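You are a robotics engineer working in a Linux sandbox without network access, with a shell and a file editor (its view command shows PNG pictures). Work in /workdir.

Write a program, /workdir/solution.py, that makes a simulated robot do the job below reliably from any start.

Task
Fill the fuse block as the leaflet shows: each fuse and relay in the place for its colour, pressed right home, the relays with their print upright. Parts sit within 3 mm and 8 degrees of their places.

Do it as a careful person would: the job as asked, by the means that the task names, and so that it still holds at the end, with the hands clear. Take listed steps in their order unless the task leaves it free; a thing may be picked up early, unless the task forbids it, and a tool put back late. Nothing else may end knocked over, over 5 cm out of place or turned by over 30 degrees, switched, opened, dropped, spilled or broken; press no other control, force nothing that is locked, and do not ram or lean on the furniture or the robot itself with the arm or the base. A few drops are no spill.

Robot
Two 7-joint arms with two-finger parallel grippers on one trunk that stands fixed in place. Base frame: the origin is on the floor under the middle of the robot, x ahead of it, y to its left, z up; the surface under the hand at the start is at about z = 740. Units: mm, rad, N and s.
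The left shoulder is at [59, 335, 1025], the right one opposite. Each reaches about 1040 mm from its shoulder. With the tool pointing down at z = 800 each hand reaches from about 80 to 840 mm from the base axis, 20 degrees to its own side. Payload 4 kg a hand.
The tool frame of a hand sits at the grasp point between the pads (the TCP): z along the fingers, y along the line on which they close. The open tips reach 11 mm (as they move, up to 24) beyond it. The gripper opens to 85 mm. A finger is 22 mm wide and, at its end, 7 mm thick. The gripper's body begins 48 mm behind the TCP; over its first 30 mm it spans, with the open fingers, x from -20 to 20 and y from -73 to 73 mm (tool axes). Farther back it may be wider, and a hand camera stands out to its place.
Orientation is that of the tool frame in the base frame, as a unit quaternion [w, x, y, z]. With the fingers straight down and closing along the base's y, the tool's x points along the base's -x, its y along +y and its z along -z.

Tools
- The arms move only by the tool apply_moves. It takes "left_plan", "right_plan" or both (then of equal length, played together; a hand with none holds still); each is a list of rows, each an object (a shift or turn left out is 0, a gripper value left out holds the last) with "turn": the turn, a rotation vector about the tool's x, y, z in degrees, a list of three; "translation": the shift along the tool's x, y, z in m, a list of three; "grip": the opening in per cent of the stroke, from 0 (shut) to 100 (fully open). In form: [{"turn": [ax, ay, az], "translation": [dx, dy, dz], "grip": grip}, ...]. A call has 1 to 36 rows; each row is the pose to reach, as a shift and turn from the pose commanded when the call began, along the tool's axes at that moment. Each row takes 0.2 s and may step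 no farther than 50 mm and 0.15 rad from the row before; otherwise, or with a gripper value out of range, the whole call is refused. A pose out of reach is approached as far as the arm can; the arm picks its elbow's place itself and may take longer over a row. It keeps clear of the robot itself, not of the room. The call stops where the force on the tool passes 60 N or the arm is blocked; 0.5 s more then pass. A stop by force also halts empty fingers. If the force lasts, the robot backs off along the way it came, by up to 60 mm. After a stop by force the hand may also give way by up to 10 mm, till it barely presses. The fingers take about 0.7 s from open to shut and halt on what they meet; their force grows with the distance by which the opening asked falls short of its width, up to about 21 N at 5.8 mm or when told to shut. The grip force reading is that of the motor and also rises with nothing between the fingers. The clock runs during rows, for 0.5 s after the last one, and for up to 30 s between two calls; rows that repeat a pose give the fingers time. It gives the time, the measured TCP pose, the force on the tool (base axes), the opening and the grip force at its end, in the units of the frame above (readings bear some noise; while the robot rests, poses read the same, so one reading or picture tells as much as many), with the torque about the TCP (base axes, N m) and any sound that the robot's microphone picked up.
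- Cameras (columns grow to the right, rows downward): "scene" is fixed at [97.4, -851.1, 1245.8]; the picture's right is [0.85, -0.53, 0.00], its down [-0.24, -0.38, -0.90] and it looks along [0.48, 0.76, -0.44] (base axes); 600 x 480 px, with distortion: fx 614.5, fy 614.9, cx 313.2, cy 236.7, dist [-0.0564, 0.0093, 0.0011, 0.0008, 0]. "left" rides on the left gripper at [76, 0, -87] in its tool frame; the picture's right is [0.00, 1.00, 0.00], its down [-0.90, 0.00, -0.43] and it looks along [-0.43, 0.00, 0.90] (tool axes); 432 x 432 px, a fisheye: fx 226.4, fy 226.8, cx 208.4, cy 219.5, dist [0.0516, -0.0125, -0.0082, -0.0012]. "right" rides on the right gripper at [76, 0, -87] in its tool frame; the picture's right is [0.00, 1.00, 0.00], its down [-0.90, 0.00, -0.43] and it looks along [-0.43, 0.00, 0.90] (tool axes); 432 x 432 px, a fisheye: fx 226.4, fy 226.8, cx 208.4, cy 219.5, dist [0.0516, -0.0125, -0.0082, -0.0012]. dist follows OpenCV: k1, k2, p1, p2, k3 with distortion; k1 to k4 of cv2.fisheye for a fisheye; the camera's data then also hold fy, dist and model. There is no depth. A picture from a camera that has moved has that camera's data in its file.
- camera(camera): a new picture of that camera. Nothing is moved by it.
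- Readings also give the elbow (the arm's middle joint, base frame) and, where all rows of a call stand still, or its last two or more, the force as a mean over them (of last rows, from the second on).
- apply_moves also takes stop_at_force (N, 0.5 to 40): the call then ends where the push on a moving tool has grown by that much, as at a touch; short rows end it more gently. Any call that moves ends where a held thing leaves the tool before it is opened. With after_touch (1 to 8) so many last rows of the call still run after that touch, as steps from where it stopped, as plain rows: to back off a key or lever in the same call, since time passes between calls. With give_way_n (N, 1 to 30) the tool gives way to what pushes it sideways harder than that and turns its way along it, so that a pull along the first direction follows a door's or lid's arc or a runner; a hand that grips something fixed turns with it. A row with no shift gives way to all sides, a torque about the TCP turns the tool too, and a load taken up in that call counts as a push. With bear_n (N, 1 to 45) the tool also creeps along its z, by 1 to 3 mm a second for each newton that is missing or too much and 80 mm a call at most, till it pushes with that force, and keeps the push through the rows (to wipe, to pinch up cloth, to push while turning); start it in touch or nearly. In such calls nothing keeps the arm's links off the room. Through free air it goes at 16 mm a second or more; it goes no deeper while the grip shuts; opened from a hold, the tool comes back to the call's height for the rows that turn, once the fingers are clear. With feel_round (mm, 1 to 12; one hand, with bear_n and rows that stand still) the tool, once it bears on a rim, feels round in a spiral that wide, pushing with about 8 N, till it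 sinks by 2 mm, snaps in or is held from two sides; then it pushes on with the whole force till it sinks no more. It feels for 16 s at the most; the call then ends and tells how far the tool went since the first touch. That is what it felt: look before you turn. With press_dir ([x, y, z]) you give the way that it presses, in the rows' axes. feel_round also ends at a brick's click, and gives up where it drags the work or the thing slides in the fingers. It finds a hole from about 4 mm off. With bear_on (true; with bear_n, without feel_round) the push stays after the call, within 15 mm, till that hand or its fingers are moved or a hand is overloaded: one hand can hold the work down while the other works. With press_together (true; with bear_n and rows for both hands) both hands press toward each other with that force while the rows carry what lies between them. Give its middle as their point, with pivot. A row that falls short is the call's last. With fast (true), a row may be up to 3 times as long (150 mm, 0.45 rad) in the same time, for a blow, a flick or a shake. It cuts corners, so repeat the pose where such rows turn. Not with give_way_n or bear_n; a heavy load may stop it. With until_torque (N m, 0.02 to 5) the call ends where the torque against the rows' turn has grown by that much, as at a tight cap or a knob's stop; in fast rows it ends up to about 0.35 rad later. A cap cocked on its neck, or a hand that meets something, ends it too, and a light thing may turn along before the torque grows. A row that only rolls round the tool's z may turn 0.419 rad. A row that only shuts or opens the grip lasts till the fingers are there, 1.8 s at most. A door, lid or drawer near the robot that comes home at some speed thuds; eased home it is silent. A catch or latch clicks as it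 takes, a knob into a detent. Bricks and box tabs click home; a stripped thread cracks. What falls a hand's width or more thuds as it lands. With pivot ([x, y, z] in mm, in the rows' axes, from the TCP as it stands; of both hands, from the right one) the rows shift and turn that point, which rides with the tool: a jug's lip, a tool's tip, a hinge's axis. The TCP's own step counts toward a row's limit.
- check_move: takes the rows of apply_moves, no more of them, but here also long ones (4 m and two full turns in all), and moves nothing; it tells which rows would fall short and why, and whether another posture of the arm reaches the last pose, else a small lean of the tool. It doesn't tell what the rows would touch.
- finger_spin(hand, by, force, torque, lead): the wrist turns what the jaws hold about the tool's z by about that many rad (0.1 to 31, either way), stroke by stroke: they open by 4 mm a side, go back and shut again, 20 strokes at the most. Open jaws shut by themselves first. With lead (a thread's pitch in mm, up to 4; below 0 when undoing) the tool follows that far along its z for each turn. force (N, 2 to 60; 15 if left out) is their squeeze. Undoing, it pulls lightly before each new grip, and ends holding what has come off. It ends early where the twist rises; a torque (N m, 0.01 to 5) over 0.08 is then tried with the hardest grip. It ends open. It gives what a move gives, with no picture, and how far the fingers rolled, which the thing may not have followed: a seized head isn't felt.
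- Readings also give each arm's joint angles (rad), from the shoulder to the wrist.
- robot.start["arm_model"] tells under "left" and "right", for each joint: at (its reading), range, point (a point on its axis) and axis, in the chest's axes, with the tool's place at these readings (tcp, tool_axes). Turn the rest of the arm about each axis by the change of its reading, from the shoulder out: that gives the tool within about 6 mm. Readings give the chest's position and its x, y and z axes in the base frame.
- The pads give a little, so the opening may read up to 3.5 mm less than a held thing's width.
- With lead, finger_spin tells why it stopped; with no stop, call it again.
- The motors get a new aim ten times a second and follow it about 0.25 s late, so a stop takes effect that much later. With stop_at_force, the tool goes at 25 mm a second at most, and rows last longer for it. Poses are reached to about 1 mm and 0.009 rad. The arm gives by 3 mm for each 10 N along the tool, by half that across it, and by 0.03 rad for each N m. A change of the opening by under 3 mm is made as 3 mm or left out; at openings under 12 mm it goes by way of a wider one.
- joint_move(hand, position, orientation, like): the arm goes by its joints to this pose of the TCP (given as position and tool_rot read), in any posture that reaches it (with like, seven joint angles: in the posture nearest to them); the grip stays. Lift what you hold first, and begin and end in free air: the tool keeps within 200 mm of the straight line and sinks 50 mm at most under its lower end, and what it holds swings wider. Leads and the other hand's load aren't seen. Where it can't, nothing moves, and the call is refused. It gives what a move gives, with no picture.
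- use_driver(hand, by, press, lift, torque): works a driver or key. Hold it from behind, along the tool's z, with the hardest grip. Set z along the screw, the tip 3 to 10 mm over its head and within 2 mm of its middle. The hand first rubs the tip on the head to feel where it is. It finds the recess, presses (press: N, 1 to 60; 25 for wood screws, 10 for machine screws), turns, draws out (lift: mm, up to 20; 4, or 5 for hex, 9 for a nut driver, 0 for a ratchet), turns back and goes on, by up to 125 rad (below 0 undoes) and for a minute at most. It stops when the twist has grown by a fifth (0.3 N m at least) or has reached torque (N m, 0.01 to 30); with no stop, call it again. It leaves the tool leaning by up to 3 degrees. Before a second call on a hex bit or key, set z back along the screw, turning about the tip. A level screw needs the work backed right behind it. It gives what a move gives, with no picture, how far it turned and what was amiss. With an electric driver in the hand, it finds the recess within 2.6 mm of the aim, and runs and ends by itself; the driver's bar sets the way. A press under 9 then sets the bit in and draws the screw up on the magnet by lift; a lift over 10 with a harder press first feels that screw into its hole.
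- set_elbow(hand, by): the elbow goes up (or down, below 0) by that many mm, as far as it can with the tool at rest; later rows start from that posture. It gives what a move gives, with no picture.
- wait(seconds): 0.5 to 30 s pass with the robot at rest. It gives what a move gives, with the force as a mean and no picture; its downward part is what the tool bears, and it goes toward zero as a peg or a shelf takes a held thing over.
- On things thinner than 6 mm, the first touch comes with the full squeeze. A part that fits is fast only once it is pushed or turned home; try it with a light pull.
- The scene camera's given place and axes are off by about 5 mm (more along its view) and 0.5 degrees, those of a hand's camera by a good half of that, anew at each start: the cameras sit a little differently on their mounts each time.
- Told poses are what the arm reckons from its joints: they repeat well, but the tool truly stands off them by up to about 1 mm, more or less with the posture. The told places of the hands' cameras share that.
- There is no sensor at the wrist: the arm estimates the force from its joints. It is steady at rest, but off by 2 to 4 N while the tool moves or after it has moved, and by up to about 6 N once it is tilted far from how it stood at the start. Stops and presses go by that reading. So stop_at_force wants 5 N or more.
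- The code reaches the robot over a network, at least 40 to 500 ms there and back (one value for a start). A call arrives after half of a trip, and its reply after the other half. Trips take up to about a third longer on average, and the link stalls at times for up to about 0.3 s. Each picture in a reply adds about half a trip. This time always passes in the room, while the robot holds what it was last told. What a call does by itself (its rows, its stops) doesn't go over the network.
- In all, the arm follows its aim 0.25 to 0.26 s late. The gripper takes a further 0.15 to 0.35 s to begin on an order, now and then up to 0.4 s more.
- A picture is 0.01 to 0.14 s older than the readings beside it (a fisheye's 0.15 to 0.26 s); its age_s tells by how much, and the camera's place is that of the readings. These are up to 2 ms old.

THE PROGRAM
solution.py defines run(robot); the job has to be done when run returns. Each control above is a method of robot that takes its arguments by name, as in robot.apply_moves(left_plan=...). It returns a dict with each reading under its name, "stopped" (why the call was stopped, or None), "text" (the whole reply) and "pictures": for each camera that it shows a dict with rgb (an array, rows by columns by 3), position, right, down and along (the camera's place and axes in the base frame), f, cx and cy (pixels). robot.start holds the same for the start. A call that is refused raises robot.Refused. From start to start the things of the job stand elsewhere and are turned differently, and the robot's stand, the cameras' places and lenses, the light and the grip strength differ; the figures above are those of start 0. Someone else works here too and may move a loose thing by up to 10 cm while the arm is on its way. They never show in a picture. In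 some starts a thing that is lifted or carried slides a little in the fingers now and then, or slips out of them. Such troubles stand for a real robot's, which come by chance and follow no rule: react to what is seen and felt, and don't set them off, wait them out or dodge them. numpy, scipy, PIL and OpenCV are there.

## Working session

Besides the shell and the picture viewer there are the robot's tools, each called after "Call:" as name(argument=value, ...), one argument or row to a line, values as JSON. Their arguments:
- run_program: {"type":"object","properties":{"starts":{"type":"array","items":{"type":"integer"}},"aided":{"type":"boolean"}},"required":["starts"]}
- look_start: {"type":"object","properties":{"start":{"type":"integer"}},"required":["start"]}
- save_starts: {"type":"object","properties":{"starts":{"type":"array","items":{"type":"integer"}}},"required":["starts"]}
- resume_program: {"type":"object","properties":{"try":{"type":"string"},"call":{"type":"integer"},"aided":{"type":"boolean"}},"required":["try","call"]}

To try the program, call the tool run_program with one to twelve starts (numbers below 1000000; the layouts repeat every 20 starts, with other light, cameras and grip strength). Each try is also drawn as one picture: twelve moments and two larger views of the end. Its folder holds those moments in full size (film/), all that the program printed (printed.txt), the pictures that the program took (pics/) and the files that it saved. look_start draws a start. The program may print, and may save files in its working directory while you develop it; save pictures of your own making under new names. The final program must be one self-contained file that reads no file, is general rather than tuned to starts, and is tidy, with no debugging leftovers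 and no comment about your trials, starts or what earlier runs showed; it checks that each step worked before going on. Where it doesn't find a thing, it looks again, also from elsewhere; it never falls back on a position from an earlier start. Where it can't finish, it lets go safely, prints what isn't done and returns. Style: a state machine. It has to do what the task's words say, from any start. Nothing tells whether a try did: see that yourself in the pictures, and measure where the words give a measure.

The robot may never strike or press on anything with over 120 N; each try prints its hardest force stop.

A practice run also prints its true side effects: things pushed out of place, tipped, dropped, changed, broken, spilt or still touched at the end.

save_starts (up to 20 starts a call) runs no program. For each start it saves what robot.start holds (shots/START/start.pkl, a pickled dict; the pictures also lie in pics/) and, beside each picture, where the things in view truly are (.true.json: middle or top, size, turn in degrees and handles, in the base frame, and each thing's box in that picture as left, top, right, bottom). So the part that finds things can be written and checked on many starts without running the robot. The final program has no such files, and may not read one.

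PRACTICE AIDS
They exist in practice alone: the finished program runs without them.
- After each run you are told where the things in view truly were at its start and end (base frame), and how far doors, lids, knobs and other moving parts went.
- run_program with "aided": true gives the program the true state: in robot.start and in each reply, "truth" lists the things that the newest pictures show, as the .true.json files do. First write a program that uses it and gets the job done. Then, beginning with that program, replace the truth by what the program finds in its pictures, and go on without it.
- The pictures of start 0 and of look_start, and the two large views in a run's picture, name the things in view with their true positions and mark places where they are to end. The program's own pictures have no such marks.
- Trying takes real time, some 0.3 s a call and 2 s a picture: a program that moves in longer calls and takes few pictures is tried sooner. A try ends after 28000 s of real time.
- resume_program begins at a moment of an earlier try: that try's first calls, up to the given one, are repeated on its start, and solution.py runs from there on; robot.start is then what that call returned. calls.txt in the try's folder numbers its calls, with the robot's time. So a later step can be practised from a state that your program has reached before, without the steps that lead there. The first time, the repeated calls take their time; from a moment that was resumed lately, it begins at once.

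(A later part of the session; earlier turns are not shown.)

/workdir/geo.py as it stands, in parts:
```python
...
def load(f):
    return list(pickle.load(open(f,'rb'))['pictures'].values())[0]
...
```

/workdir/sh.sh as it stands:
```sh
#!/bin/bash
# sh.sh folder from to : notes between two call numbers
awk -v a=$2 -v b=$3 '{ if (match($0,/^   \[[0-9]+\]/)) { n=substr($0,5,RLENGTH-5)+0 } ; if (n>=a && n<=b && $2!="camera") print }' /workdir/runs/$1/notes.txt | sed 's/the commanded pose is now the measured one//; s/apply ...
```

```bash
cd /workdir && ls runs | tail -30; for s in 0 1 3 4 7 12 14 18; do echo == $s; grep -n "TROUBLE\|INJECT\|REFUSED" runs/020_start$s/notes.txt | cut -c1-150 | head -24; done
```

```text
016_start8
016_start9
017_start21
017_start22
017_start23
017_start27
017_start35
017_start37
017_start38
017_start39
018_start24
018_start25
018_start29
018_start34
019_start20
019_start26
019_start28
019_start30
019_start31
019_start32
019_start33
019_start36
020_start0
020_start1
020_start12
020_start14
020_start18
020_start3
020_start4
020_start7
== 0
108:INJECT drop at [-65.3 206.4  28.1]
109:TROUBLE injected: dropped
196:TROUBLE the fingers shut to 0.0 mm on the yellow fuse
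209:TROUBLE the part has slipped out of the fingers
266:INJECT drop at [-35.1  56.1  54.5]
267:TROUBLE injected: dropped
277:TROUBLE the left arm fell short of its goal
281:TROUBLE the left arm fell short of its goal
285:TROUBLE the left arm fell short of its goal
289:TROUBLE the left arm fell short of its goal
293:TROUBLE the left arm fell short of its goal
297:TROUBLE the left arm fell short of its goal
301:TROUBLE the left arm fell short of its goal
355:TROUBLE the part has slipped out of the fingers
465:INJECT drop at [-76.  317.6  27.4]
466:TROUBLE injected: dropped
558:TROUBLE the part has slipped out of the fingers
592:TROUBLE the part has slipped out of the fingers
709:INJECT drop at [-45.1  16.1  33.6]
710:TROUBLE injected: dropped
771:TROUBLE the part has slipped out of the fingers
871:INJECT drop at [-51.2 106.6  35.1]
872:TROUBLE injected: dropped
975:INJECT drop at [30.5 55.  33. ]
== 1
110:INJECT drop at [-116.   205.3    8.8]
111:TROUBLE injected: dropped
147:TROUBLE the part has slipped out of the fingers
226:INJECT drop at [-73.8 384.7   8.6]
227:TROUBLE injected: dropped
328:INJECT drop at [-51.1  85.   54.1]
329:TROUBLE injected: dropped
430:INJECT drop at [-7.1 15.7 33.3]
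431:TROUBLE injected: dropped
437:TROUBLE the part has slipped out of the fingers
545:INJECT drop at [-114.7  238.9    8.7]
546:TROUBLE injected: dropped
651:TROUBLE the fingers shut to 0.0 mm on the red fuse
684:INJECT drop at [-12.7 387.2   8.7]
685:TROUBLE injected: dropped
790:INJECT drop at [-82.6 204.4   8.7]
791:TROUBLE injected: dropped
821:TROUBLE the fingers shut to 0.8 mm on the red fuse
851:TROUBLE the fingers shut to 0.8 mm on the red fuse
1106:INJECT drop at [-42.4  72.9  54.5]
1107:TROUBLE injected: dropped
1245:INJECT drop at [-25.8   3.1  54.4]
1246:TROUBLE injected: dropped
1287:TROUBLE the fingers shut to 12.8 mm on the blue fuse
== 3
128:INJECT drop at [-57.8  33.4  33.2]
129:TROUBLE injected: dropped
232:INJECT drop at [-19.2  53.8  54.1]
233:TROUBLE injected: dropped
339:INJECT drop at [-20.5 136.1  33. ]
340:TROUBLE injected: dropped
404:TROUBLE the part has slipped out of the fingers
505:INJECT drop at [-6.5 23.4 33.5]
506:TROUBLE injected: dropped
651:INJECT drop at [-65.4 276.5   8.7]
652:TROUBLE injected: dropped
791:INJECT drop at [-65.4 114.4  35.5]
792:TROUBLE injected: dropped
869:INJECT drop at [-120.3  392.1    8.7]
870:TROUBLE injected: dropped
905:TROUBLE the part has slipped out of the fingers
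1029:INJECT on head
1030:TROUBLE injected: on its head
1036:TROUBLE the right arm fell short of its goal
1174:TROUBLE the part has slipped out of the fingers
1221:INJECT drop at [ 26.9 -54.6  34.9]
1222:TROUBLE injected: dropped
1314:TROUBLE the part has slipped out of the fingers
1384:INJECT drop at [-51.  -57.9  50. ]
== 4
130:INJECT drop at [-62.4  40.4  33.6]
131:TROUBLE injected: dropped
168:TROUBLE the part has slipped out of the fingers
232:TROUBLE the yellow fuse isn't home
309:TROUBLE the yellow fuse isn't home
351:TROUBLE the yellow fuse isn't home
393:TROUBLE the yellow fuse isn't home
435:TROUBLE the yellow fuse isn't home
512:TROUBLE the yellow fuse isn't home
554:TROUBLE the yellow fuse isn't home
596:TROUBLE the yellow fuse isn't home
638:TROUBLE the yellow fuse isn't home
715:TROUBLE the yellow fuse isn't home
757:TROUBLE the yellow fuse isn't home
799:TROUBLE the yellow fuse isn't home
== 7
152:INJECT drop at [29.  87.3 32.1]
153:TROUBLE injected: dropped
336:INJECT drop at [-30.4 119.7  33.2]
337:TROUBLE injected: dropped
343:TROUBLE the part has slipped out of the fingers
485:INJECT drop at [-51.5  61.5  54.9]
486:TROUBLE injected: dropped
613:INJECT drop at [-61.1 236.9   8.7]
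614:TROUBLE injected: dropped
642:TROUBLE the orange fuse wasn't felt
673:TROUBLE the fingers slid off the orange fuse
703:TROUBLE the orange fuse wasn't felt
782:TROUBLE the fingers didn't get down beside the part
823:TROUBLE the fingers didn't get down beside the part
956:INJECT drop at [12.1 49.5 55.1]
957:TROUBLE injected: dropped
1055:INJECT drop at [ 22.3 269.4   8.2]
1056:TROUBLE injected: dropped
1155:INJECT drop at [-39.9 -94.1  34.5]
1156:TROUBLE injected: dropped
1232:INJECT on head
1233:TROUBLE injected: on its head
1372:INJECT on head
1373:TROUBLE injected: on its head
== 12
110:INJECT drop at [-114.6  215.5   22.8]
111:TROUBLE injected: dropped
310:INJECT drop at [27.6 24.3 33.3]
311:TROUBLE injected: dropped
415:INJECT drop at [ 19.6 271.    9. ]
416:TROUBLE injected: dropped
492:INJECT drop at [-65.2  94.9  35.5]
493:TROUBLE injected: dropped
649:INJECT drop at [28.2 -6.  44.9]
650:TROUBLE injected: dropped
779:INJECT drop at [-54.8 -83.7  34.4]
780:TROUBLE injected: dropped
897:INJECT drop at [ 10.5 -51.5  33.8]
898:TROUBLE injected: dropped
1064:INJECT on head
1065:TROUBLE injected: on its head
1195:TROUBLE the blue fuse is no longer home
== 14
108:INJECT drop at [-116.4  273.     8.4]
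109:TROUBLE injected: dropped
213:INJECT drop at [-114.9  384.4   22.2]
214:TROUBLE injected: dropped
328:INJECT drop at [-61.6 128.   34.2]
329:TROUBLE injected: dropped
443:INJECT drop at [ -0.3 221.8  27.5]
444:TROUBLE injected: dropped
524:INJECT drop at [-43.1 100.1  35.4]
525:TROUBLE injected: dropped
679:INJECT drop at [-56.6 110.5  35.5]
680:TROUBLE injected: dropped
797:INJECT drop at [-28.2  86.2  54.6]
798:TROUBLE injected: dropped
865:INJECT drop at [-112.7  347.2    8.8]
866:TROUBLE injected: dropped
964:TROUBLE the right arm fell short of its goal
970:TROUBLE the right arm fell short of its goal
974:TROUBLE the right arm fell short of its goal
978:TROUBLE the right arm fell short of its goal
982:TROUBLE the right arm fell short of its goal
986:TROUBLE the right arm fell short of its goal
990:TROUBLE the right arm fell short of its goal
994:TROUBLE the right arm fell short of its goal
== 18
129:INJECT drop at [-62.6  39.   34. ]
130:TROUBLE injected: dropped
349:INJECT drop at [-29.6  25.4  32.9]
350:TROUBLE injected: dropped
480:INJECT drop at [-43.3  51.4  54.5]
481:TROUBLE injected: dropped
557:INJECT drop at [ 17.8 294.5   8.8]
558:TROUBLE injected: dropped
636:INJECT drop at [-15.1 223.5   8.8]
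637:TROUBLE injected: dropped
845:TROUBLE the grey relay isn't where it was
902:INJECT on head
903:TROUBLE injected: on its head
942:TROUBLE the right arm fell short of its goal
947:TROUBLE the right arm fell short of its goal
952:TROUBLE the right arm fell short of its goal
957:TROUBLE the right arm fell short of its goal
963:   [786] REFUSED joint_move it found no way there; nothing moved
964:TROUBLE a move of the right arm was refused: it found no way there; nothing moved
970:TROUBLE the right arm fell short of its goal
975:TROUBLE the right arm fell short of its goal
980:TROUBLE the right arm fell short of its goal
985:TROUBLE the right arm fell short of its goal
991:   [802] REFUSED joint_move it found no way there; nothing moved
```

```bash
cd /workdir && sed -n 190,310p runs/020_start0/notes.txt | grep -v camera | sed 's/the commanded pose is now the measured one//; s/apply //; s/stopped in row/row/; s/the force on the tool changed by as much as was asked/TOUCH/; s/the commanded pose now lie.*//; s/ F \[[^]]*\]//; s/ t [0-9.]* / /; s/^   //; s/, /,/g' | cut -c1-170 | head -90
```

```text
[166] r 2 p [412.1,-157.9,827.2] op 21.6 q [-0.37,0.86,-0.16,2.14,-1.17,0.94,1.34] 
[167] r 7 stop_at_force p [412.5,-143.1,818.2] op 21.6 q [-0.33,0.88,-0.17,2.15,-1.23,0.91,1.38] row 7 (right hand): TOUCH; 
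[168] r 2 p [415.4,-157.3,826.5] op 21.6 q [-0.35,0.85,-0.15,2.13,-1.18,0.94,1.34] 
[169] r 7 stop_at_force p [416.2,-138.3,813.7] op 21.6 q [-0.32,0.89,-0.17,2.14,-1.24,0.9,1.38] 
[170] r 1 p [415.2,-135.7,813.7] op 0.0 q [-0.31,0.89,-0.18,2.14,-1.25,0.89,1.38] 
TROUBLE the fingers shut to 0.0 mm on the yellow fuse
recover t273.1 n170 yellow s8 at [460.9  77.8 760.6] pins [-0. 10. -1.] sc 1.39 held [ 2.5  0.  19.9] [57. -0.  3.]
[171] l 1 p [412.2,-107.0,815.9] op 29.1 q [0.39,0.77,-0.44,1.81,-0.31,0.3,-1.96] 
[172] r 1 p [415.2,-135.8,814.8] op 10.5 q [-0.32,0.89,-0.18,2.14,-1.25,0.9,1.38] 
[173] r 4 p [415.5,-182.3,842.8] op 9.9 q [-0.39,0.81,-0.12,2.11,-1.09,1.0,1.28] 
[174] l 4 p [412.7,-80.6,865.2] op 29.1 q [0.32,0.65,-0.46,1.84,-0.33,0.41,-1.94] 
lay_down t278.4 n174 yellow s8 at [460.9  77.8 760.6] pins [-0. 10. -1.] sc 1.39 held [ 2.5  0.  19.9] [57. -0.  3.]
[175] r 2 p [415.4,-182.2,859.9] op 9.9 q [-0.39,0.76,-0.12,2.11,-1.07,1.03,1.24] 
[176] joint r 0 p [407.3,-356.1,880.1] op 9.9 q [-0.46,0.53,0.0,1.92,-0.5,1.08,0.85] 
[177] joint r 0 p [398.7,-529.9,884.4] op 9.9 q [-0.53,0.41,0.0,1.93,-0.0,0.81,0.54] 
[178] l 9 p [412.2,-80.5,803.9] op 29.1 q [0.9,0.8,0.07,1.48,-0.07,0.86,-2.37] 
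[179] joint l 0 p [412.3,-80.7,803.8] op 29.1 q [0.85,0.8,-0.01,1.48,0.0,0.86,-0.92] 
[180] l 6 p [406.3,-112.6,802.1] op 0.0 q [0.9,0.84,-0.01,1.39,0.01,0.91,-0.92] row 4 (left hand): the held thing left the tool; 
TROUBLE the part has slipped out of the fingers
recover t292.8 n180 yellow s8 at [460.9  77.8 760.6] pins [-0. 10. -1.] sc 1.39 held [ 2.5  0.  19.9] [57. -0.  3.]
[181] l 1 p [406.1,-112.6,802.0] op 0.0 q [0.9,0.84,-0.01,1.39,0.01,0.91,-0.92] 
[182] l 1 p [406.1,-112.6,802.0] op 9.9 q [0.9,0.84,-0.01,1.39,0.01,0.91,-0.92] 
[183] l 4 p [406.4,-112.9,857.4] op 9.9 q [0.9,0.77,-0.01,1.34,0.01,1.03,-0.92] 
search t296.2 n183 yellow s8 at [460.9  77.8 760.6] pins [-0. 10. -1.] sc 1.39
[184] l 13 p [397.1,290.4,885.5] op 9.9 q [0.13,0.3,0.02,2.09,-0.02,0.74,-0.1] 
[185] joint r 0 p [327.5,-33.0,859.9] op 9.9 q [0.83,0.46,-0.0,1.94,0.0,0.74,-0.83] 
[186] r 2 p [327.2,-32.8,858.9] op 85.2 q [0.83,0.46,-0.01,1.94,0.0,0.74,-0.83] 
[188] r 5 p [375.8,-32.4,859.2] op 85.2 q [0.75,0.52,0.0,1.82,-0.0,0.8,-0.75] 
[190] r 5 p [376.1,-112.2,859.2] op 85.2 q [0.6,0.44,0.0,1.99,-0.0,0.72,-0.59] 
[192] r 5 p [327.8,-112.9,859.1] op 85.2 q [0.67,0.37,-0.01,2.11,0.0,0.66,-0.68] 
[194] r 5 p [327.4,-192.5,859.6] op 85.2 q [0.47,0.29,0.01,2.24,-0.01,0.61,-0.46] 
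[196] r 5 p [376.4,-192.2,858.9] op 85.2 q [0.42,0.37,0.02,2.11,-0.01,0.66,-0.39] 
choose t315.1 n197 
approach t315.1 n197 yellow s8 at [404.3 -97.6 744.4] pins [-10.  -2.  -1.] sc 2.53 pass right cost 1.4 op 41.0 h -171
[198] joint r 0 p [453.0,-89.9,859.6] op 85.2 q [0.5,0.57,-0.07,1.73,0.05,0.84,2.71] 
[199] r 2 p [452.1,-90.3,822.9] op 41.1 q [0.5,0.63,-0.07,1.77,0.06,0.74,2.69] 
[201] r 3 p [398.2,-99.0,814.9] op 41.1 q [0.56,0.57,-0.05,1.95,0.05,0.62,2.65] 
[203] r 2 p [398.8,-98.6,804.9] op 41.1 q [0.56,0.59,-0.05,1.96,0.05,0.6,2.64] 
pick t332.6 n203 yellow s8 at [404.4 -97.7 744.4] pins [-10.  -1.  -1.] sc 2.69 pass right cost 1.4 op 41.0 h -172
[204] r 10 stop_at_force p [398.3,-98.4,764.9] op 41.1 q [0.56,0.68,-0.05,1.98,0.07,0.48,2.63] 
[205] r 1 p [398.4,-98.3,765.1] op 29.1 q [0.56,0.68,-0.05,1.98,0.07,0.48,2.63] 
[206] r 3 p [398.2,-98.7,790.1] op 29.1 q [0.55,0.62,-0.06,1.97,0.07,0.55,2.62] 
hand_over t337.6 n206 yellow s8 at [404.4 -97.7 744.4] pins [-10.  -1.  -1.] sc 2.69 held [-6.2 -0.  20.4] [57.  0.  3.]
[207] r 3 p [408.7,-98.6,803.4] op 29.1 q [0.55,0.61,-0.05,1.93,0.05,0.61,2.66] 
[208] joint r 0 p [408.9,-99.0,802.9] op 29.1 q [0.6,0.6,0.03,1.93,-0.03,0.61,-2.04] 
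[209] r 9 p [413.0,-135.3,816.8] op 29.1 q [-0.33,0.69,-0.62,2.14,-0.41,0.34,-1.34] 
[210] joint l 0 p [412.4,71.2,912.0] op 9.9 q [-0.04,0.64,-0.02,2.17,-1.35,1.08,1.19] 
[211] l 5 p [412.5,-53.9,839.9] op 21.9 q [0.22,0.85,-0.13,2.11,-1.77,0.91,1.4] 
[214] l 2 p [412.2,-81.2,827.6] op 21.9 q [0.31,0.86,-0.14,2.07,-1.82,0.83,1.36] 
[215] l 7 stop_at_force p [412.5,-103.8,812.6] op 21.9 q [0.35,0.9,-0.14,2.04,-1.89,0.81,1.38] 
[216] l 1 p [412.6,-103.3,812.8] op 8.7 q [0.35,0.9,-0.14,2.04,-1.89,0.81,1.38] 
[217] r 1 p [412.6,-135.0,816.2] op 38.4 q [-0.33,0.69,-0.62,2.14,-0.41,0.34,-1.34] 
[218] r 3 p [412.8,-152.6,846.9] op 38.4 q [-0.4,0.61,-0.64,2.13,-0.38,0.46,-1.37] 
inspect t369.0 n218 yellow s8 at [404.4 -97.7 744.4] pins [-10.  -1.  -1.] sc 2.69 held [ 0.2 -0.  19. ] [ 0. -0. 57.]
[220] r 3 p [412.2,-173.8,805.0] op 38.4 q [-0.44,0.73,-0.63,2.15,-0.36,0.35,-1.28] 
insert t370.4 n221 yellow s8 at [404.4 -97.7 744.4] pins [-10.  -1.  -1.] sc 2.69 held [ 0.2 -0.  19. ] [ 0. -0. 57.]
[222] r 3 p [412.9,-174.1,862.5] op 38.4 q [-0.46,0.56,-0.64,2.12,-0.39,0.54,-1.33] 
[223] joint r 0 p [398.5,-529.7,884.0] op 38.4 q [-0.81,0.65,0.01,1.65,-0.38,1.26,-0.56] 
[224] l 11 p [412.3,-103.2,821.0] op 8.7 q [1.23,0.88,0.65,1.41,-0.57,1.04,-0.47] 
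[225] l 2 p [412.3,-103.0,833.1] op 8.7 q [1.23,0.86,0.65,1.4,-0.56,1.07,-0.47] 
[226] joint l 0 p [412.3,-103.2,833.3] op 8.7 q [0.88,0.79,-0.0,1.38,0.0,0.97,-0.63] 
[227] l 8 p [492.6,-63.1,847.6] op 8.7 q [0.75,0.83,0.03,1.25,-0.03,1.07,-0.61] 
[228] l 1 p [492.4,-63.2,847.7] op 18.9 q [0.75,0.83,0.03,1.25,-0.03,1.07,-0.61] 
INJECT drop at [-35.1  56.1  54.5]
TROUBLE injected: dropped
recover t384.9 n228 yellow s8 at [404.4 -97.7 744.4] pins [-10.  -1.  -1.] sc 2.69 held [ 0.2 -0.  19. ] [ 0. -0. 57.]
[229] l 1 p [492.4,-63.2,847.6] op 8.7 q [0.75,0.83,0.03,1.25,-0.03,1.07,-0.61] 
[230] l 4 p [492.5,-63.8,902.9] op 8.7 q [0.75,0.77,0.03,1.18,-0.02,1.2,-0.61] 
lay_down t387.5 n230 yellow s8 at [404.4 -97.7 744.4] pins [-10.  -1.  -1.] sc 2.69 held [ 0.2 -0.  19. ] [ 0. -0. 57.]
[231] l 20 p [407.7,-131.1,805.2] op 8.7 q [1.1,1.4,0.22,0.3,0.1,1.98,-0.98] 
[232] l 8 stop_at_force p [408.1,-131.4,782.2] op 9.3 q [1.1,1.43,0.22,0.3,0.1,1.94,-0.99] row 8 (left hand): TOUCH; 
[233] l 1 p [408.1,-131.4,782.4] op 18.0 q [1.1,1.43,0.22,0.3,0.1,1.94,-0.99] 
[234] l 4 p [407.1,-139.4,797.1] op 18.0 q [1.09,1.46,0.22,0.18,0.1,2.03,-0.99] 
[235] l 3 p [407.5,-140.5,798.7] op 18.0 q [1.09,1.48,0.22,0.12,0.1,2.06,-0.99] 
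TROUBLE the left arm fell short of its goal
recover t397.6 n235 yellow s8 at [ 408.3 -120.5  766.6] pins [-0.  6. -8.] sc 2.69
[236] l 4 p [406.0,-143.0,803.3] op 18.0 q [1.09,1.47,0.23,0.12,0.1,2.07,-0.99] 
[237] l 4 p [405.4,-143.8,806.0] op 18.0 q [1.09,1.47,0.23,0.12,0.1,2.07,-0.99] 
TROUBLE the left arm fell short of its goal
recover t399.2 n237 yellow s8 at [ 408.3 -120.5  766.6] pins [-0.  6. -8.] sc 2.69
[238] l 4 p [404.9,-144.8,810.3] op 18.0 q [1.1,1.44,0.23,0.16,0.1,2.05,-0.99] 
[239] l 4 p [404.4,-145.2,812.9] op 18.0 q [1.1,1.45,0.23,0.14,0.1,2.06,-0.99] 
TROUBLE the left arm fell short of its goal
recover t400.9 n239 yellow s8 at [ 408.3 -120.5  766.6] pins [-0.  6. -8.] sc 2.69
[240] l 4 p [403.4,-147.1,816.7] op 18.0 q [1.11,1.41,0.23,0.2,0.1,2.02,-0.99] 
[241] l 4 p [403.5,-148.6,820.0] op 18.0 q [1.1,1.43,0.23,0.15,0.1,2.06,-0.99] 
TROUBLE the left arm fell short of its goal
recover t402.6 n241 yellow s8 at [ 408.3 -120.5  766.6] pins [-0.  6. -8.] sc 2.69
[242] l 4 p [402.7,-149.6,823.6] op 18.0 q [1.1,1.42,0.23,0.15,0.1,2.06,-0.99] 
[243] l 4 p [402.1,-151.7,826.9] op 18.0 q [1.11,1.43,0.23,0.14,0.09,2.07,-0.99] 
```

```bash
cd /workdir && grep -n "^[a-zA-Z]" runs/020_start1/notes.txt | sed -n '/^65[0-9]/,$p' | grep -v ":choose\|:recover" | cut -c1-150 | head -90
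```

```text
651:TROUBLE the fingers shut to 0.0 mm on the red fuse
655:search t910.7 n536 red s4 at [482.6 378.6 744.6] pins [10.  2. -1.] sc 2.67
669:approach t921.0 n548 red s4 at [524.1 425.9 744.6] pins [10.  2. -1.] sc 2.27 pass left cost 1.3 op 41.0 h 10
675:pick t928.1 n553 red s4 at [523.5 426.  744.6] pins [10.  2. -1.] sc 2.64 pass left cost 1.3 op 41.0 h 11
679:hand_over t933.0 n556 red s4 at [523.5 426.  744.6] pins [10.  2. -1.] sc 2.64 held [-6.1  0.  19.7] [57.  0.  3.]
684:INJECT drop at [-12.7 387.2   8.7]
685:TROUBLE injected: dropped
690:search t948.2 n563 red s4 at [523.5 426.  744.6] pins [10.  2. -1.] sc 2.64
705:approach t965.7 n576 red s4 at [503.3 173.7 744.6] pins [-4.  9. -1.] sc 2.48 drag left cost 12.2 op 0.0 h 21
712:drag t978.4 n582 red s4 at [503.2 174.2 744.6] pins [-4.  9. -1.] sc 2.38 drag left cost 12.2 op 0.0 h 21
717:approach t985.1 n585 red s4 at [504.3 159.2 744.6] pins [-4.  9. -1.] sc 2.38 pass left cost 1.6 op 41.0 h 111
725:pick t995.8 n592 red s4 at [502.8 158.5 744.6] pins [-4.  9. -1.] sc 2.52 pass left cost 1.6 op 41.0 h 111
729:hand_over t1000.8 n595 red s4 at [502.8 158.5 744.6] pins [-4.  9. -1.] sc 2.52 held [-3.8  0.  20.6] [57.  0.  3.]
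740:inspect t1019.7 n605 red s4 at [502.8 158.5 744.6] pins [-4.  9. -1.] sc 2.52 held [-0.1 -0.  19.7] [ 0.  0. 57.]
744:insert t1021.0 n608 red s4 at [502.8 158.5 744.6] pins [-4.  9. -1.] sc 2.52 held [-0.1 -0.  19.7] [ 0.  0. 57.]
755:verify t1042.4 n618 red s4 at [502.8 158.5 744.6] pins [-4.  9. -1.] sc 2.52
757:seated 4 1.4
759:approach t1042.4 n619 red s9 at [481.6 375.4 744.6] pins [-1. 10. -1.] sc 1.83 drag left cost 12.3 op 0.0 h 6
767:drag t1053.1 n626 red s9 at [481.5 375.4 744.6] pins [-1. 10. -1.] sc 2.51 drag left cost 12.3 op 0.0 h 6
773:approach t1061.3 n630 red s9 at [482.7 397.5 744.6] pins [-1. 10. -1.] sc 2.51 pass left cost 1.3 op 41.0 h 96
781:pick t1072.5 n637 red s9 at [480.7 397.6 744.6] pins [-1. 10. -1.] sc 2.60 pass left cost 1.3 op 41.0 h 96
785:hand_over t1077.4 n640 red s9 at [480.7 397.6 744.6] pins [-1. 10. -1.] sc 2.60 held [-6.5  0.  19.9] [57.  0.  3.]
790:INJECT drop at [-82.6 204.4   8.7]
791:TROUBLE injected: dropped
796:search t1089.7 n647 red s9 at [480.7 397.6 744.6] pins [-1. 10. -1.] sc 2.60
811:approach t1105.2 n660 red s9 at [460.2 154.8 763.4] pins [  0.   0. -10.] sc 0.91 insert left cost 0.3 op 20.0 h -56
818:pick t1118.9 n666 red s9 at [461.8 152.7 771.9] pins [  0.  -0. -10.] sc 1.52 insert left cost 0.3 op 20.0 h -55
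821:TROUBLE the fingers shut to 0.8 mm on the red fuse
825:search t1125.4 n670 red s9 at [461.8 152.7 771.9] pins [  0.  -0. -10.] sc 1.52
841:approach t1141.5 n684 red s9 at [459.4 155.4 752.6] pins [  0.  -0. -10.] sc 0.68 insert left cost 0.3 op 20.0 h -57
848:pick t1155.3 n690 red s9 at [460.6 153.  771.9] pins [ -0.  -0. -10.] sc 1.46 insert left cost 0.3 op 20.0 h -55
851:TROUBLE the fingers shut to 0.8 mm on the red fuse
855:search t1162.0 n694 red s9 at [460.6 153.  771.9] pins [ -0.  -0. -10.] sc 1.46
871:survey t1178.5 n708 red s9 at [460.6 153.  771.9] pins [ -0.  -0. -10.] sc 1.46
921:survey t1232.2 n756 red s9 at [460.6 153.  771.9] pins [ -0.  -0. -10.] sc 1.46
985:approach t1312.5 n818 red s9 at [457.4 157.6 754.8] pins [ 5. -9. -0.] sc 0.94 shift left cost 6.3 op 20.0 h -59
993:pick t1333.8 n825 red s9 at [461.5 151.8 754.8] pins [-5.  8. -0.] sc 1.58 shift left cost 6.3 op 20.0 h -57
997:lay_down t1338.6 n828 red s9 at [461.5 151.8 754.8] pins [-5.  8. -0.] sc 1.58 held [ 6.6 -0.  19.2] [-57.  -0.   0.]
1004:search t1354.5 n834 red s9 at [409.2 -19.9 755.1] pins [10.  0. -0.] sc 1.58
1025:approach t1383.5 n853 red s9 at [412.7 -10.4 744.6] pins [ 0. 10. -1.] sc 2.51 pass right cost 1.3 op 41.0 h 89
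1032:pick t1397.3 n859 red s9 at [412.8 -10.1 744.6] pins [ 0. 10. -1.] sc 2.57 pass right cost 1.3 op 41.0 h 88
1036:hand_over t1402.2 n862 red s9 at [412.8 -10.1 744.6] pins [ 0. 10. -1.] sc 2.57 held [-6.3 -0.  20. ] [57.  0.  3.]
1050:inspect t1428.8 n875 red s9 at [412.8 -10.1 744.6] pins [ 0. 10. -1.] sc 2.57 held [ 0.2 -0.  19.8] [-0. -0. 57.]
1054:insert t1430.0 n878 red s9 at [412.8 -10.1 744.6] pins [ 0. 10. -1.] sc 2.57 held [ 0.2 -0.  19.8] [-0. -0. 57.]
1065:verify t1451.9 n888 red s9 at [412.8 -10.1 744.6] pins [ 0. 10. -1.] sc 2.57
1067:seated 9 1.47
1069:approach t1451.9 n889 blue s1 at [353.6 377.6 744.6] pins [  2. -10.  -1.] sc 2.11 pass left cost 1.2 op 41.0 h -79
1076:pick t1463.2 n895 blue s1 at [353.5 377.7 744.6] pins [  2. -10.  -1.] sc 2.70 pass left cost 1.2 op 41.0 h -79
1080:hand_over t1468.5 n898 blue s1 at [353.5 377.7 744.6] pins [  2. -10.  -1.] sc 2.70 held [-6.1 -0.  20.1] [57.  0.  3.]
1093:inspect t1502.2 n910 blue s1 at [353.5 377.7 744.6] pins [  2. -10.  -1.] sc 2.70 held [-0.2 -0.  19.7] [ 0. -0. 57.]
1097:insert t1503.4 n913 blue s1 at [353.5 377.7 744.6] pins [  2. -10.  -1.] sc 2.70 held [-0.2 -0.  19.7] [ 0. -0. 57.]
1106:INJECT drop at [-42.4  72.9  54.5]
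1107:TROUBLE injected: dropped
1111:search t1522.6 n923 blue s1 at [353.5 377.7 744.6] pins [  2. -10.  -1.] sc 2.70
1127:approach t1539.0 n937 blue s1 at [634.3 364.4 744.6] pins [ 4.  9. -1.] sc 2.35 pass left cost 1.4 op 41.0 h 69
1134:pick t1551.7 n943 blue s1 at [634.  364.3 744.6] pins [ 4.  9. -1.] sc 2.58 pass left cost 1.4 op 41.0 h 68
1138:hand_over t1556.6 n946 blue s1 at [634.  364.3 744.6] pins [ 4.  9. -1.] sc 2.58 held [-6.2 -0.  21.1] [57.  0.  3.]
1152:inspect t1581.4 n959 blue s1 at [634.  364.3 744.6] pins [ 4.  9. -1.] sc 2.58 held [-0.1 -0.  19.4] [-0. -0. 57.]
1156:insert t1582.7 n962 blue s1 at [634.  364.3 744.6] pins [ 4.  9. -1.] sc 2.58 held [-0.1 -0.  19.4] [-0. -0. 57.]
1167:verify t1605.3 n972 blue s1 at [634.  364.3 744.6] pins [ 4.  9. -1.] sc 2.58
1169:seated 1 1.17
1171:approach t1605.3 n973 blue s11 at [531.4  51.8 789.4] pins [-10.   0.   0.] sc 1.71 shift left cost 7.6 op 20.0 h -0
1179:pick t1617.2 n980 blue s11 at [531.3  51.6 787.4] pins [-10.   0.  -0.] sc 1.72 shift left cost 7.6 op 20.0 h -0
1183:lay_down t1622.1 n983 blue s11 at [531.3  51.6 787.4] pins [-10.   0.  -0.] sc 1.72 held [ 2.2  0.  19.5] [-57.  -0.   0.]
1190:search t1640.4 n989 blue s11 at [410.4 -19.4 754.3] pins [10. -0.  0.] sc 1.72
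1209:approach t1664.9 n1006 blue s11 at [408.1 -14.2 744.6] pins [10. -0. -1.] sc 2.61 pass right cost 1.2 op 41.0 h -1
1215:pick t1675.5 n1011 blue s11 at [408.8 -14.4 744.6] pins [10. -0. -1.] sc 2.67 pass right cost 1.2 op 41.0 h -1
1219:hand_over t1680.6 n1014 blue s11 at [408.8 -14.4 744.6] pins [10. -0. -1.] sc 2.67 held [-6.3 -0.  20.5] [57.  0.  3.]
1233:inspect t1702.9 n1027 blue s11 at [408.8 -14.4 744.6] pins [10. -0. -1.] sc 2.67 held [-0.4 -0.  19.7] [-0.  0. 57.]
1237:insert t1704.1 n1030 blue s11 at [408.8 -14.4 744.6] pins [10. -0. -1.] sc 2.67 held [-0.4 -0.  19.7] [-0.  0. 57.]
1245:INJECT drop at [-25.8   3.1  54.4]
1246:TROUBLE injected: dropped
1250:search t1722.1 n1039 blue s11 at [408.8 -14.4 744.6] pins [10. -0. -1.] sc 2.67
1266:approach t1738.2 n1053 blue s11 at [497.6  -7.6 794.1] pins [ -0. -10.  -1.] sc 1.23 pass right cost 1.7 op 41.0 h -90
1273:pick t1754.0 n1059 blue s11 at [497.8  -5.5 790.3] pins [  0. -10.  -3.] sc 1.80 pass right cost 1.7 op 41.0 h -90
1277:hand_over t1759.1 n1062 blue s11 at [497.8  -5.5 790.3] pins [  0. -10.  -3.] sc 1.80 held [-6.2  0.  20.3] [57.  0.  0.]
1287:TROUBLE the fingers shut to 12.8 mm on the blue fuse
1293:lay_down t1779.8 n1075 blue s11 at [497.8  -5.5 790.3] pins [  0. -10.  -3.] sc 1.80 held [-10.3  -0.   18.2] [56.  0. -8.]
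1304:approach t1799.6 n1084 blue s11 at [409.7 -19.9 765.9] pins [10. -0.  1.] sc 1.80 pass right cost 1.2 op 41.0 h 0
1312:pick t1813.0 n1091 blue s11 at [423.6 -17.4 750.8] pins [-9. -1. -4.] sc 1.29 pass right cost 1.6 op 41.0 h -176
1316:hand_over t1818.1 n1094 blue s11 at [423.6 -17.4 750.8] pins [-9. -1. -4.] sc 1.29 held [-2.6 -0.  20.4] [57. -0.  0.]
1331:TROUBLE the fingers shut to 0.0 mm on the blue fuse
1337:lay_down t1855.3 n1112 blue s11 at [423.6 -17.4 750.8] pins [-9. -1. -4.] sc 1.29 held [-2.6 -0.  20.4] [57. -0.  0.]
1347:approach t1874.4 n1120 blue s11 at [409.8 -19.8 769.8] pins [10. -0.  0.] sc 1.29 pass right cost 1.2 op 41.0 h -0
1352:approach t1877.3 n1124 blue s11 at [406.4 -18.  744.6] pins [-10.   0.  -1.] sc 2.40 pass right cost 1.4 op 41.0 h 180
1360:pick t1892.9 n1131 blue s11 at [406.3 -17.5 744.6] pins [-10.   0.  -1.] sc 2.72 pass right cost 1.4 op 41.0 h 180
1364:hand_over t1897.8 n1134 blue s11 at [406.3 -17.5 744.6] pins [-10.   0.  -1.] sc 2.72 held [-6.1  0.  20.1] [57.  0.  3.]
1378:inspect t1928.5 n1147 blue s11 at [406.3 -17.5 744.6] pins [-10.   0.  -1.] sc 2.72 held [ 0.4  0.  19.4] [-0. -0. 57.]
1382:insert t1929.7 n1150 blue s11 at [406.3 -17.5 744.6] pins [-10.   0.  -1.] sc 2.72 held [ 0.4  0.  19.4] [-0. -0. 57.]
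1393:verify t1951.3 n1160 blue s11 at [406.3 -17.5 744.6] pins [-10.   0.  -1.] sc 2.72
```

```bash
cd /workdir && grep -n "^[a-zA-Z]" runs/020_start12/notes.txt | grep -i "blue\|seated\|pressed\|INJ\|TROUBLE\|check" | grep -v ":recover" | sed -n '/^4[0-9][0-9]/,$p' | cut -c1-150 | head -60; cat runs/020_start1/printed.txt | tail -22
```

```text
415:INJECT drop at [ 19.6 271.    9. ]
416:TROUBLE injected: dropped
475:seated 7 1.76
492:INJECT drop at [-65.2  94.9  35.5]
493:TROUBLE injected: dropped
554:seated 4 1.41
611:seated 9 1.47
613:approach t947.5 n503 blue s11 at [726.7 300.1 744.7] pins [-5.  8. -1.] sc 2.27 pass left cost 1.5 op 41.0 h 122
621:pick t962.0 n510 blue s11 at [727.4 300.4 744.7] pins [-5.  8. -1.] sc 2.70 pass left cost 1.5 op 41.0 h 123
625:hand_over t967.2 n513 blue s11 at [727.4 300.4 744.7] pins [-5.  8. -1.] sc 2.70 held [-6.4 -0.  20.2] [57.  0.  3.]
637:inspect t988.8 n524 blue s11 at [727.4 300.4 744.7] pins [-5.  8. -1.] sc 2.70 held [ 0.2  0.  19.5] [ 0.  0. 57.]
641:insert t990.3 n527 blue s11 at [727.4 300.4 744.7] pins [-5.  8. -1.] sc 2.70 held [ 0.2  0.  19.5] [ 0.  0. 57.]
649:INJECT drop at [28.2 -6.  44.9]
650:TROUBLE injected: dropped
654:search t1009.0 n536 blue s11 at [727.4 300.4 744.7] pins [-5.  8. -1.] sc 2.70
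668:approach t1019.1 n548 blue s11 at [534.4 233.  744.7] pins [ 9. -5. -1.] sc 2.39 pass left cost 3.1 op 36.0 h -28
676:pick t1038.2 n555 blue s11 at [534.6 233.4 744.7] pins [ 9. -5. -1.] sc 2.72 pass left cost 3.1 op 36.0 h -28
680:hand_over t1043.5 n558 blue s11 at [534.6 233.4 744.7] pins [ 9. -5. -1.] sc 2.72 held [-5.5  0.  19.8] [57. -0.  3.]
694:inspect t1072.4 n571 blue s11 at [534.6 233.4 744.7] pins [ 9. -5. -1.] sc 2.72 held [ 0.4  0.  19.2] [ 0.  0. 57.]
698:insert t1073.9 n574 blue s11 at [534.6 233.4 744.7] pins [ 9. -5. -1.] sc 2.72 held [ 0.4  0.  19.2] [ 0.  0. 57.]
709:show t1109.9 n584 blue s11 at [534.6 233.4 744.7] pins [ 9. -5. -1.] sc 2.72 held [ 0.4  0.  19.2] [ 0.  0. 57.]
713:inspect t1118.9 n587 blue s11 at [534.6 233.4 744.7] pins [ 9. -5. -1.] sc 2.72 held [ 0.4  0.  19.2] [ 0.  0. 57.]
717:insert t1120.5 n590 blue s11 at [534.6 233.4 744.7] pins [ 9. -5. -1.] sc 2.72 held [ 0.4  0.  19.2] [ 0.  0. 57.]
726:verify t1139.1 n598 blue s11 at [534.6 233.4 744.7] pins [ 9. -5. -1.] sc 2.72
728:seated 11 1.3
730:approach t1139.1 n599 blue s1 at [ 606.7 -140.   778.5] pins [-2. 10. -1.] sc 2.51 pass right cost 2.6 op 41.0 h 103
740:pick t1159.3 n608 blue s1 at [ 607.5 -126.5  786.1] pins [  0.   0. -10.] sc 1.39 insert right cost 0.6 op 20.0 h -0
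744:insert t1164.7 n611 blue s1 at [ 607.5 -126.5  786.1] pins [  0.   0. -10.] sc 1.39 held [-0.  -0.  19.3] [ 0.  0. 57.]
750:verify t1175.0 n616 blue s1 at [ 607.5 -126.5  786.1] pins [  0.   0. -10.] sc 1.39
752:seated 1 1.26
779:INJECT drop at [-54.8 -83.7  34.4]
780:TROUBLE injected: dropped
833:seated 6 1.5
897:INJECT drop at [ 10.5 -51.5  33.8]
898:TROUBLE injected: dropped
969:seated 12 1.48
1032:seated 5 1.53
1064:INJECT on head
1065:TROUBLE injected: on its head
1169:seated 13 1.66
1171:check_all t1798.5 n945 white s13 at [ 607.5 -230.4  787. ] pins [  0.   0. -10.] sc 1.71
1182:seated 2 1.52
1183:seated 8 1.73
1184:seated 0 1.41
1185:seated 10 1.29
1186:seated 3 1.18
1187:seated 7 1.69
1188:seated 4 1.48
1189:seated 9 1.55
1190:seated 11 0.45
1194:pressed -4.7000000000000455
1195:TROUBLE the blue fuse is no longer home
1197:search t1827.6 n958 blue s11 at [ 608.7 -125.1  784.6] pins [  0.   0. -10.] sc 0.00
1211:approach t1837.3 n970 blue s11 at [ 620.1 -146.5  778.7] pins [ 0. 10. -1.] sc 2.41 shift right cost 7.2 op 41.0 h 89
1218:pick t1849.5 n976 blue s11 at [ 620.2 -146.4  780.5] pins [ 0. 10. -1.] sc 2.68 shift right cost 6.5 op 41.0 h 89
1222:lay_down t1855.2 n979 blue s11 at [ 620.2 -146.4  780.5] pins [ 0. 10. -1.] sc 2.68 held [-6.   0.  20.3] [57.  0.  3.]
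1230:approach t1870.5 n985 blue s11 at [ 459.6 -119.5  746.7] pins [10.  0. -1.] sc 2.68 pass left cost 1.3 op 41.0 h 0
1237:pick t1880.9 n991 blue s11 at [ 459.9 -119.   744.7] pins [10.  0. -1.] sc 2.65 pass left cost 1.3 op 41.0 h 1
1241:hand_over t1886.2 n994 blue s11 at [ 459.9 -119.   744.7] pins [10.  0. -1.] sc 2.65 held [-5.1 -0.  19.4] [57.  0.  3.]
1255:inspect t1908.8 n1007 blue s11 at [ 459.9 -119.   744.7] pins [10.  0. -1.] sc 2.65 held [-0.3  0.  19.4] [ 0.  0. 57.]
hand_over: injected: dropped
pick: the fingers shut to 0.0 mm on the red fuse
hand_over: injected: dropped
hand_over: injected: dropped
pick: the fingers shut to 0.8 mm on the red fuse
pick: the fingers shut to 0.8 mm on the red fuse
no red fuse is known that can be taken
no red fuse is known that can be taken
insert: injected: dropped
insert: injected: dropped
hand_over: the fingers shut to 12.8 mm on the blue fuse
hand_over: the fingers shut to 0.0 mm on the blue fuse
hand_over: injected: on its head
recover: the right arm fell short of its goal
recover: the right arm fell short of its goal
recover: the right arm fell short of its goal
recover: the right arm fell short of its goal
recover: the right arm fell short of its goal
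insert: injected: dropped
hand_over: injected: dropped
check_all: the red fuse is no longer home
calls 1486 sim 2602.8 real 3529 cpu 234
```

```bash
cd /workdir && cat t36.py truth.py; python3 - <<'E'
import pickle
log=pickle.load(open('/workdir/runs/020_start1/log.pkl','rb'))
for n in (665,):
    for k in range(n-3,n+2):
        if log[k][0]=='camera':
            for t in log[k][2]['truth'][:40]:
                if 'red' in str(t): print(k,t)
E
```

```text
"""survey evaluation on recorded runs: python3 t36.py 015_start9 ..."""
from dev import *
def trueparts(t):
    c=np.array(t['centre'],float); out=[]
    for flip in ([0] if t['tilt']<80 or t['tilt']==87 else [0,180]):
        pins=-(about('z',t['yaw']+flip)@about('y',-t['tilt']))[:,2]
        out.append((c-pins*(6.2 if 'fuse' in t['name'] else 5.9),pins))
    return out
import dev
_fp=find_parts
def fp(*a):
    global FOUND; FOUND=_fp(*a); return FOUND
dev.find_parts=fp
def evaluate(f,k=0):
    r=Run(f); st=[(n,name) for name,n,_ in r.states]
    i=[i for i,(n,name) in enumerate(st) if name=='survey'][k]
    a,b=st[i][0],st[i+1][0]; j=r.job(a+1); t0=time.time()
    V=[r.view(n,j) for n in r.files if a<n<=b]; T={}
    for v in V:
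        for t in v.truth or []:
            if t['name'].split()[-1] in('fuse','relay') and all(np.linalg.norm(np.array(t['centre'])-j.seat(s).pos)>12 for s in j.filled): T[t['name'],tuple(t['centre'])]=t
    j.parts=[]; j.take_stock([j.sight(v) for v in V],WORK_AREA,True); out=[]; good=[]
    for t in T.values():
        c=[(np.linalg.norm(q-p.pose.pos),np.degrees(np.arccos(np.clip(pins@p.pins,-1,1))),p) for p in j.parts if t['name'].startswith(p.colour) for q,pins in trueparts(t)]
        d,ang,p=min(c,key=lambda x:x[0]) if c else (99,0,None)
        if d>15: out.append(f"MISS {t['name']} {t['centre']}")
        else:
            good.append(p)
            if (d>2.5 and t["tilt"]<60) or p.score<1.15: out.append(f"{p} d{d:.1f} a{ang:.0f} s{p.score:.2f} t{t['tilt']}")
    false=[p for p in FOUND if all(np.linalg.norm(p.pose.pos-g.pose.pos)>12 for g in good)]
    w=max(false,key=lambda p:p.score,default=None)
    print(f,len(T),f'{time.time()-t0:.0f}s fits',len(FOUND),'stands',len(j.stands),'mean',round(np.mean([p.score for p in good]),2),'false',w and (str(w),round(w.score,2)),'|',' | '.join(out),flush=True)
if __name__=='__main__':
    for f in sys.argv[1:]: evaluate(*[int(x) if x.isdigit() else x for x in f.split(':')])
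import json
def things(s):
    out={}
    for c in ('scene','right','left'):
        for t in json.load(open(f'/workdir/shots/{s}/pics/000_{c}.true.json'))['things']:
            out[(t['name'],tuple(t['centre']))]=t
    return list(out.values())
if __name__=='__main__':
    import pickle
    for s in range(20):
        d=pickle.load(open(f'/workdir/shots/{s}/start.pkl','rb'))
        print('start',s,'L',d['left_position'],'R',d['right_position'],'chest',d['chest position'])
        print('   '+'; '.join(f"{t['name'].replace(' fuse','F').replace(' relay','R')} {int(t['centre'][0])},{int(t['centre'][1])},{int(t['centre'][2])} y{int(t['yaw'])} t{t['tilt']}" for t in sorted(things(s),key=lambda t:t['name'].split()[::-1])))
663 {'name': 'red fuse', 'centre': [500.0, -26.0, 778.0], 'size': [9.0, 29.0, 34.0], 'yaw': 90.0, 'tilt': 0, 'foot_top_z': [761.0, 796.0]}
663 {'name': 'red fuse', 'centre': [460.0, 156.0, 757.0], 'size': [9.0, 29.0, 34.0], 'yaw': 35.0, 'tilt': 180, 'foot_top_z': [740.0, 774.0]}
665 {'name': 'red fuse', 'centre': [500.0, -26.0, 778.0], 'size': [9.0, 29.0, 34.0], 'yaw': 90.0, 'tilt': 0, 'foot_top_z': [761.0, 796.0]}
665 {'name': 'red fuse', 'centre': [460.0, 156.0, 757.0], 'size': [9.0, 29.0, 34.0], 'yaw': 35.0, 'tilt': 180, 'foot_top_z': [740.0, 774.0]}
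```

```bash
cd /workdir && cat > t50.py <<'E'
"""truth history of one kind of thing: t50.py run name from to"""
import pickle,sys,numpy as np
log=pickle.load(open(f'/workdir/runs/{sys.argv[1]}/log.pkl','rb')); seen=[]
for k in range(int(sys.argv[3]),min(int(sys.argv[4]),len(log))):
    for t in log[k][2].get('truth') or []:
        if sys.argv[2] in t['name']:
            key=(t['name'],tuple(t['centre']),t['tilt'])
            if not any(a[0]==key[0] and np.linalg.norm(np.subtract(a[1],key[1]))<2 and abs(a[2]-key[2])<6 for a in seen):
                seen.append(key); print(k,t['name'],t['centre'],'yaw',t['yaw'],'tilt',t['tilt'])
E
python3 t50.py 020_start1 "red" 880 1500 | head -20; python3 t50.py 020_start1 "blue" 1030 1135 | head -30; ./sh.sh 020_start1 1053 1078
```

```text
880 red fuse [500.0, -26.0, 778.0] yaw 90.0 tilt 0
880 red fuse [415.0, -24.0, 799.0] yaw -90.0 tilt 57
881 red fuse [415.0, -3.0, 796.0] yaw -90.0 tilt 0
882 red fuse [415.0, -4.0, 809.0] yaw -90.0 tilt 0
884 red fuse [558.0, 36.0, 801.0] yaw -90.0 tilt 0
885 red fuse [559.0, 36.0, 796.0] yaw -90.0 tilt 0
886 red fuse [558.0, 36.0, 778.0] yaw -90.0 tilt 1
1062 red fuse [504.0, -33.0, 800.0] yaw 89.0 tilt 3
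1063 red fuse [415.0, -37.0, 785.0] yaw 87.0 tilt 17
1071 red fuse [415.0, -37.0, 783.0] yaw 87.0 tilt 14
1075 red fuse [415.0, -65.0, 833.0] yaw 87.0 tilt 15
1079 red fuse [416.0, -80.0, 777.0] yaw 87.0 tilt 17
1080 red fuse [432.0, -63.0, 776.0] yaw 174.0 tilt 17
1081 red fuse [437.0, -18.0, 767.0] yaw 177.0 tilt 17
1082 red fuse [437.0, -19.0, 757.0] yaw 177.0 tilt 17
1083 red fuse [447.0, -13.0, 747.0] yaw -175.0 tilt 69
1093 red fuse [447.0, -17.0, 747.0] yaw 179.0 tilt 70
1094 red fuse [436.0, -17.0, 769.0] yaw 180.0 tilt 69
1095 red fuse [435.0, -16.0, 770.0] yaw 180.0 tilt 43
1096 red fuse [435.0, -16.0, 776.0] yaw 180.0 tilt 43
1030 blue fuse [500.0, 67.0, 778.0] yaw 90.0 tilt 0
1030 blue fuse [414.0, -26.0, 799.0] yaw -90.0 tilt 57
1033 blue fuse [414.0, -3.0, 795.0] yaw -90.0 tilt 1
1034 blue fuse [413.0, -4.0, 807.0] yaw -90.0 tilt 1
1036 blue fuse [504.0, -17.0, 822.0] yaw -93.0 tilt 0
1037 blue fuse [498.0, -11.0, 788.0] yaw -90.0 tilt 38
1061 blue fuse [500.0, -11.0, 788.0] yaw -89.0 tilt 38
1062 blue fuse [504.0, -18.0, 811.0] yaw -89.0 tilt 38
1063 blue fuse [414.0, -25.0, 799.0] yaw -95.0 tilt 25
1071 blue fuse [414.0, -25.0, 797.0] yaw -92.0 tilt 28
1075 blue fuse [414.0, -52.0, 846.0] yaw -92.0 tilt 28
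1079 blue fuse [415.0, -62.0, 783.0] yaw -93.0 tilt 57
1081 blue fuse [419.0, -19.0, 773.0] yaw -3.0 tilt 58
1082 blue fuse [420.0, -20.0, 763.0] yaw -3.0 tilt 57
1083 blue fuse [430.0, -18.0, 744.0] yaw 5.0 tilt 87
1094 blue fuse [419.0, -18.0, 766.0] yaw 3.0 tilt 86
1095 blue fuse [419.0, -17.0, 774.0] yaw -1.0 tilt 60
1096 blue fuse [419.0, -17.0, 780.0] yaw 0.0 tilt 60
1097 blue fuse [413.0, -11.0, 781.0] yaw 87.0 tilt 60
1098 blue fuse [416.0, -12.0, 796.0] yaw -13.0 tilt 90
1104 blue fuse [415.0, -14.0, 794.0] yaw 24.0 tilt 89
1105 blue fuse [415.0, -22.0, 786.0] yaw 89.0 tilt 57
1112 blue fuse [414.0, -48.0, 834.0] yaw 89.0 tilt 57
1115 blue fuse [415.0, -65.0, 769.0] yaw 89.0 tilt 27
1117 blue fuse [414.0, -20.0, 760.0] yaw 180.0 tilt 27
1118 blue fuse [414.0, -20.0, 755.0] yaw 180.0 tilt 28
1119 blue fuse [401.0, -19.0, 744.0] yaw 179.0 tilt 87
1134 blue fuse [401.0, -17.0, 769.0] yaw 178.0 tilt 87
choose t1738.2 n1053 
approach t1738.2 n1053 blue s11 at [497.6  -7.6 794.1] pins [ -0. -10.  -1.] sc 1.23 pass right cost 1.7 op 41.0 h -90
[1054] joint r 0 p [500.6,41.3,872.2] op 85.2 
[1055] r 1 p [501.0,41.6,872.2] op 40.8 
[1057] r 3 p [500.0,-13.3,865.3] op 40.8 
[1059] r 4 p [507.6,-29.2,845.5] op 40.8 
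pick t1754.0 n1059 blue s11 at [497.8  -5.5 790.3] pins [  0. -10.  -3.] sc 1.80 pass right cost 1.7 op 41.0 h -90
[1060] r 10 stop_at_force p [503.0,-17.2,807.4] op 40.8 
[1061] r 1 p [501.7,-17.1,807.5] op 30.0 
[1062] r 3 p [506.2,-24.8,830.8] op 29.5  heard=pop
hand_over t1759.1 n1062 blue s11 at [497.8  -5.5 790.3] pins [  0. -10.  -3.] sc 1.80 held [-6.2  0.  20.3] [57.  0.  0.]
[1063] r 16 p [414.4,-35.6,816.6] op 29.5 
[1064] joint l 0 p [407.8,280.9,906.4] op 10.0 
[1065] joint l 0 p [414.8,171.0,912.5] op 10.0 
[1066] l 5 p [414.5,45.4,839.8] op 22.1 
[1069] l 3 p [415.4,25.4,822.8] op 22.1 
[1070] l 7 stop_at_force p [413.8,0.9,813.7] op 22.1 
[1071] l 1 p [413.9,0.3,815.3] op 12.8 
TROUBLE the fingers shut to 12.8 mm on the blue fuse
recover t1773.9 n1071 blue s11 at [497.8  -5.5 790.3] pins [  0. -10.  -3.] sc 1.80 held [-10.3  -0.   18.2] [56.  0. -8.]
[1072] r 1 p [414.3,-35.5,814.9] op 29.2 
[1073] l 1 p [414.3,0.5,817.0] op 22.1 
[1074] l 4 p [415.1,52.2,833.3] op 22.1 
[1075] r 4 p [414.2,-62.8,864.3] op 29.2 
lay_down t1779.8 n1075 blue s11 at [497.8  -5.5 790.3] pins [  0. -10.  -3.] sc 1.80 held [-10.3  -0.   18.2] [56.  0. -8.]
[1076] l 2 p [414.8,51.8,872.8] op 22.1 
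[1077] joint l 0 p [408.4,221.6,886.9] op 22.1 
[1078] joint l 0 p [400.7,391.0,883.8] op 22.1 
```

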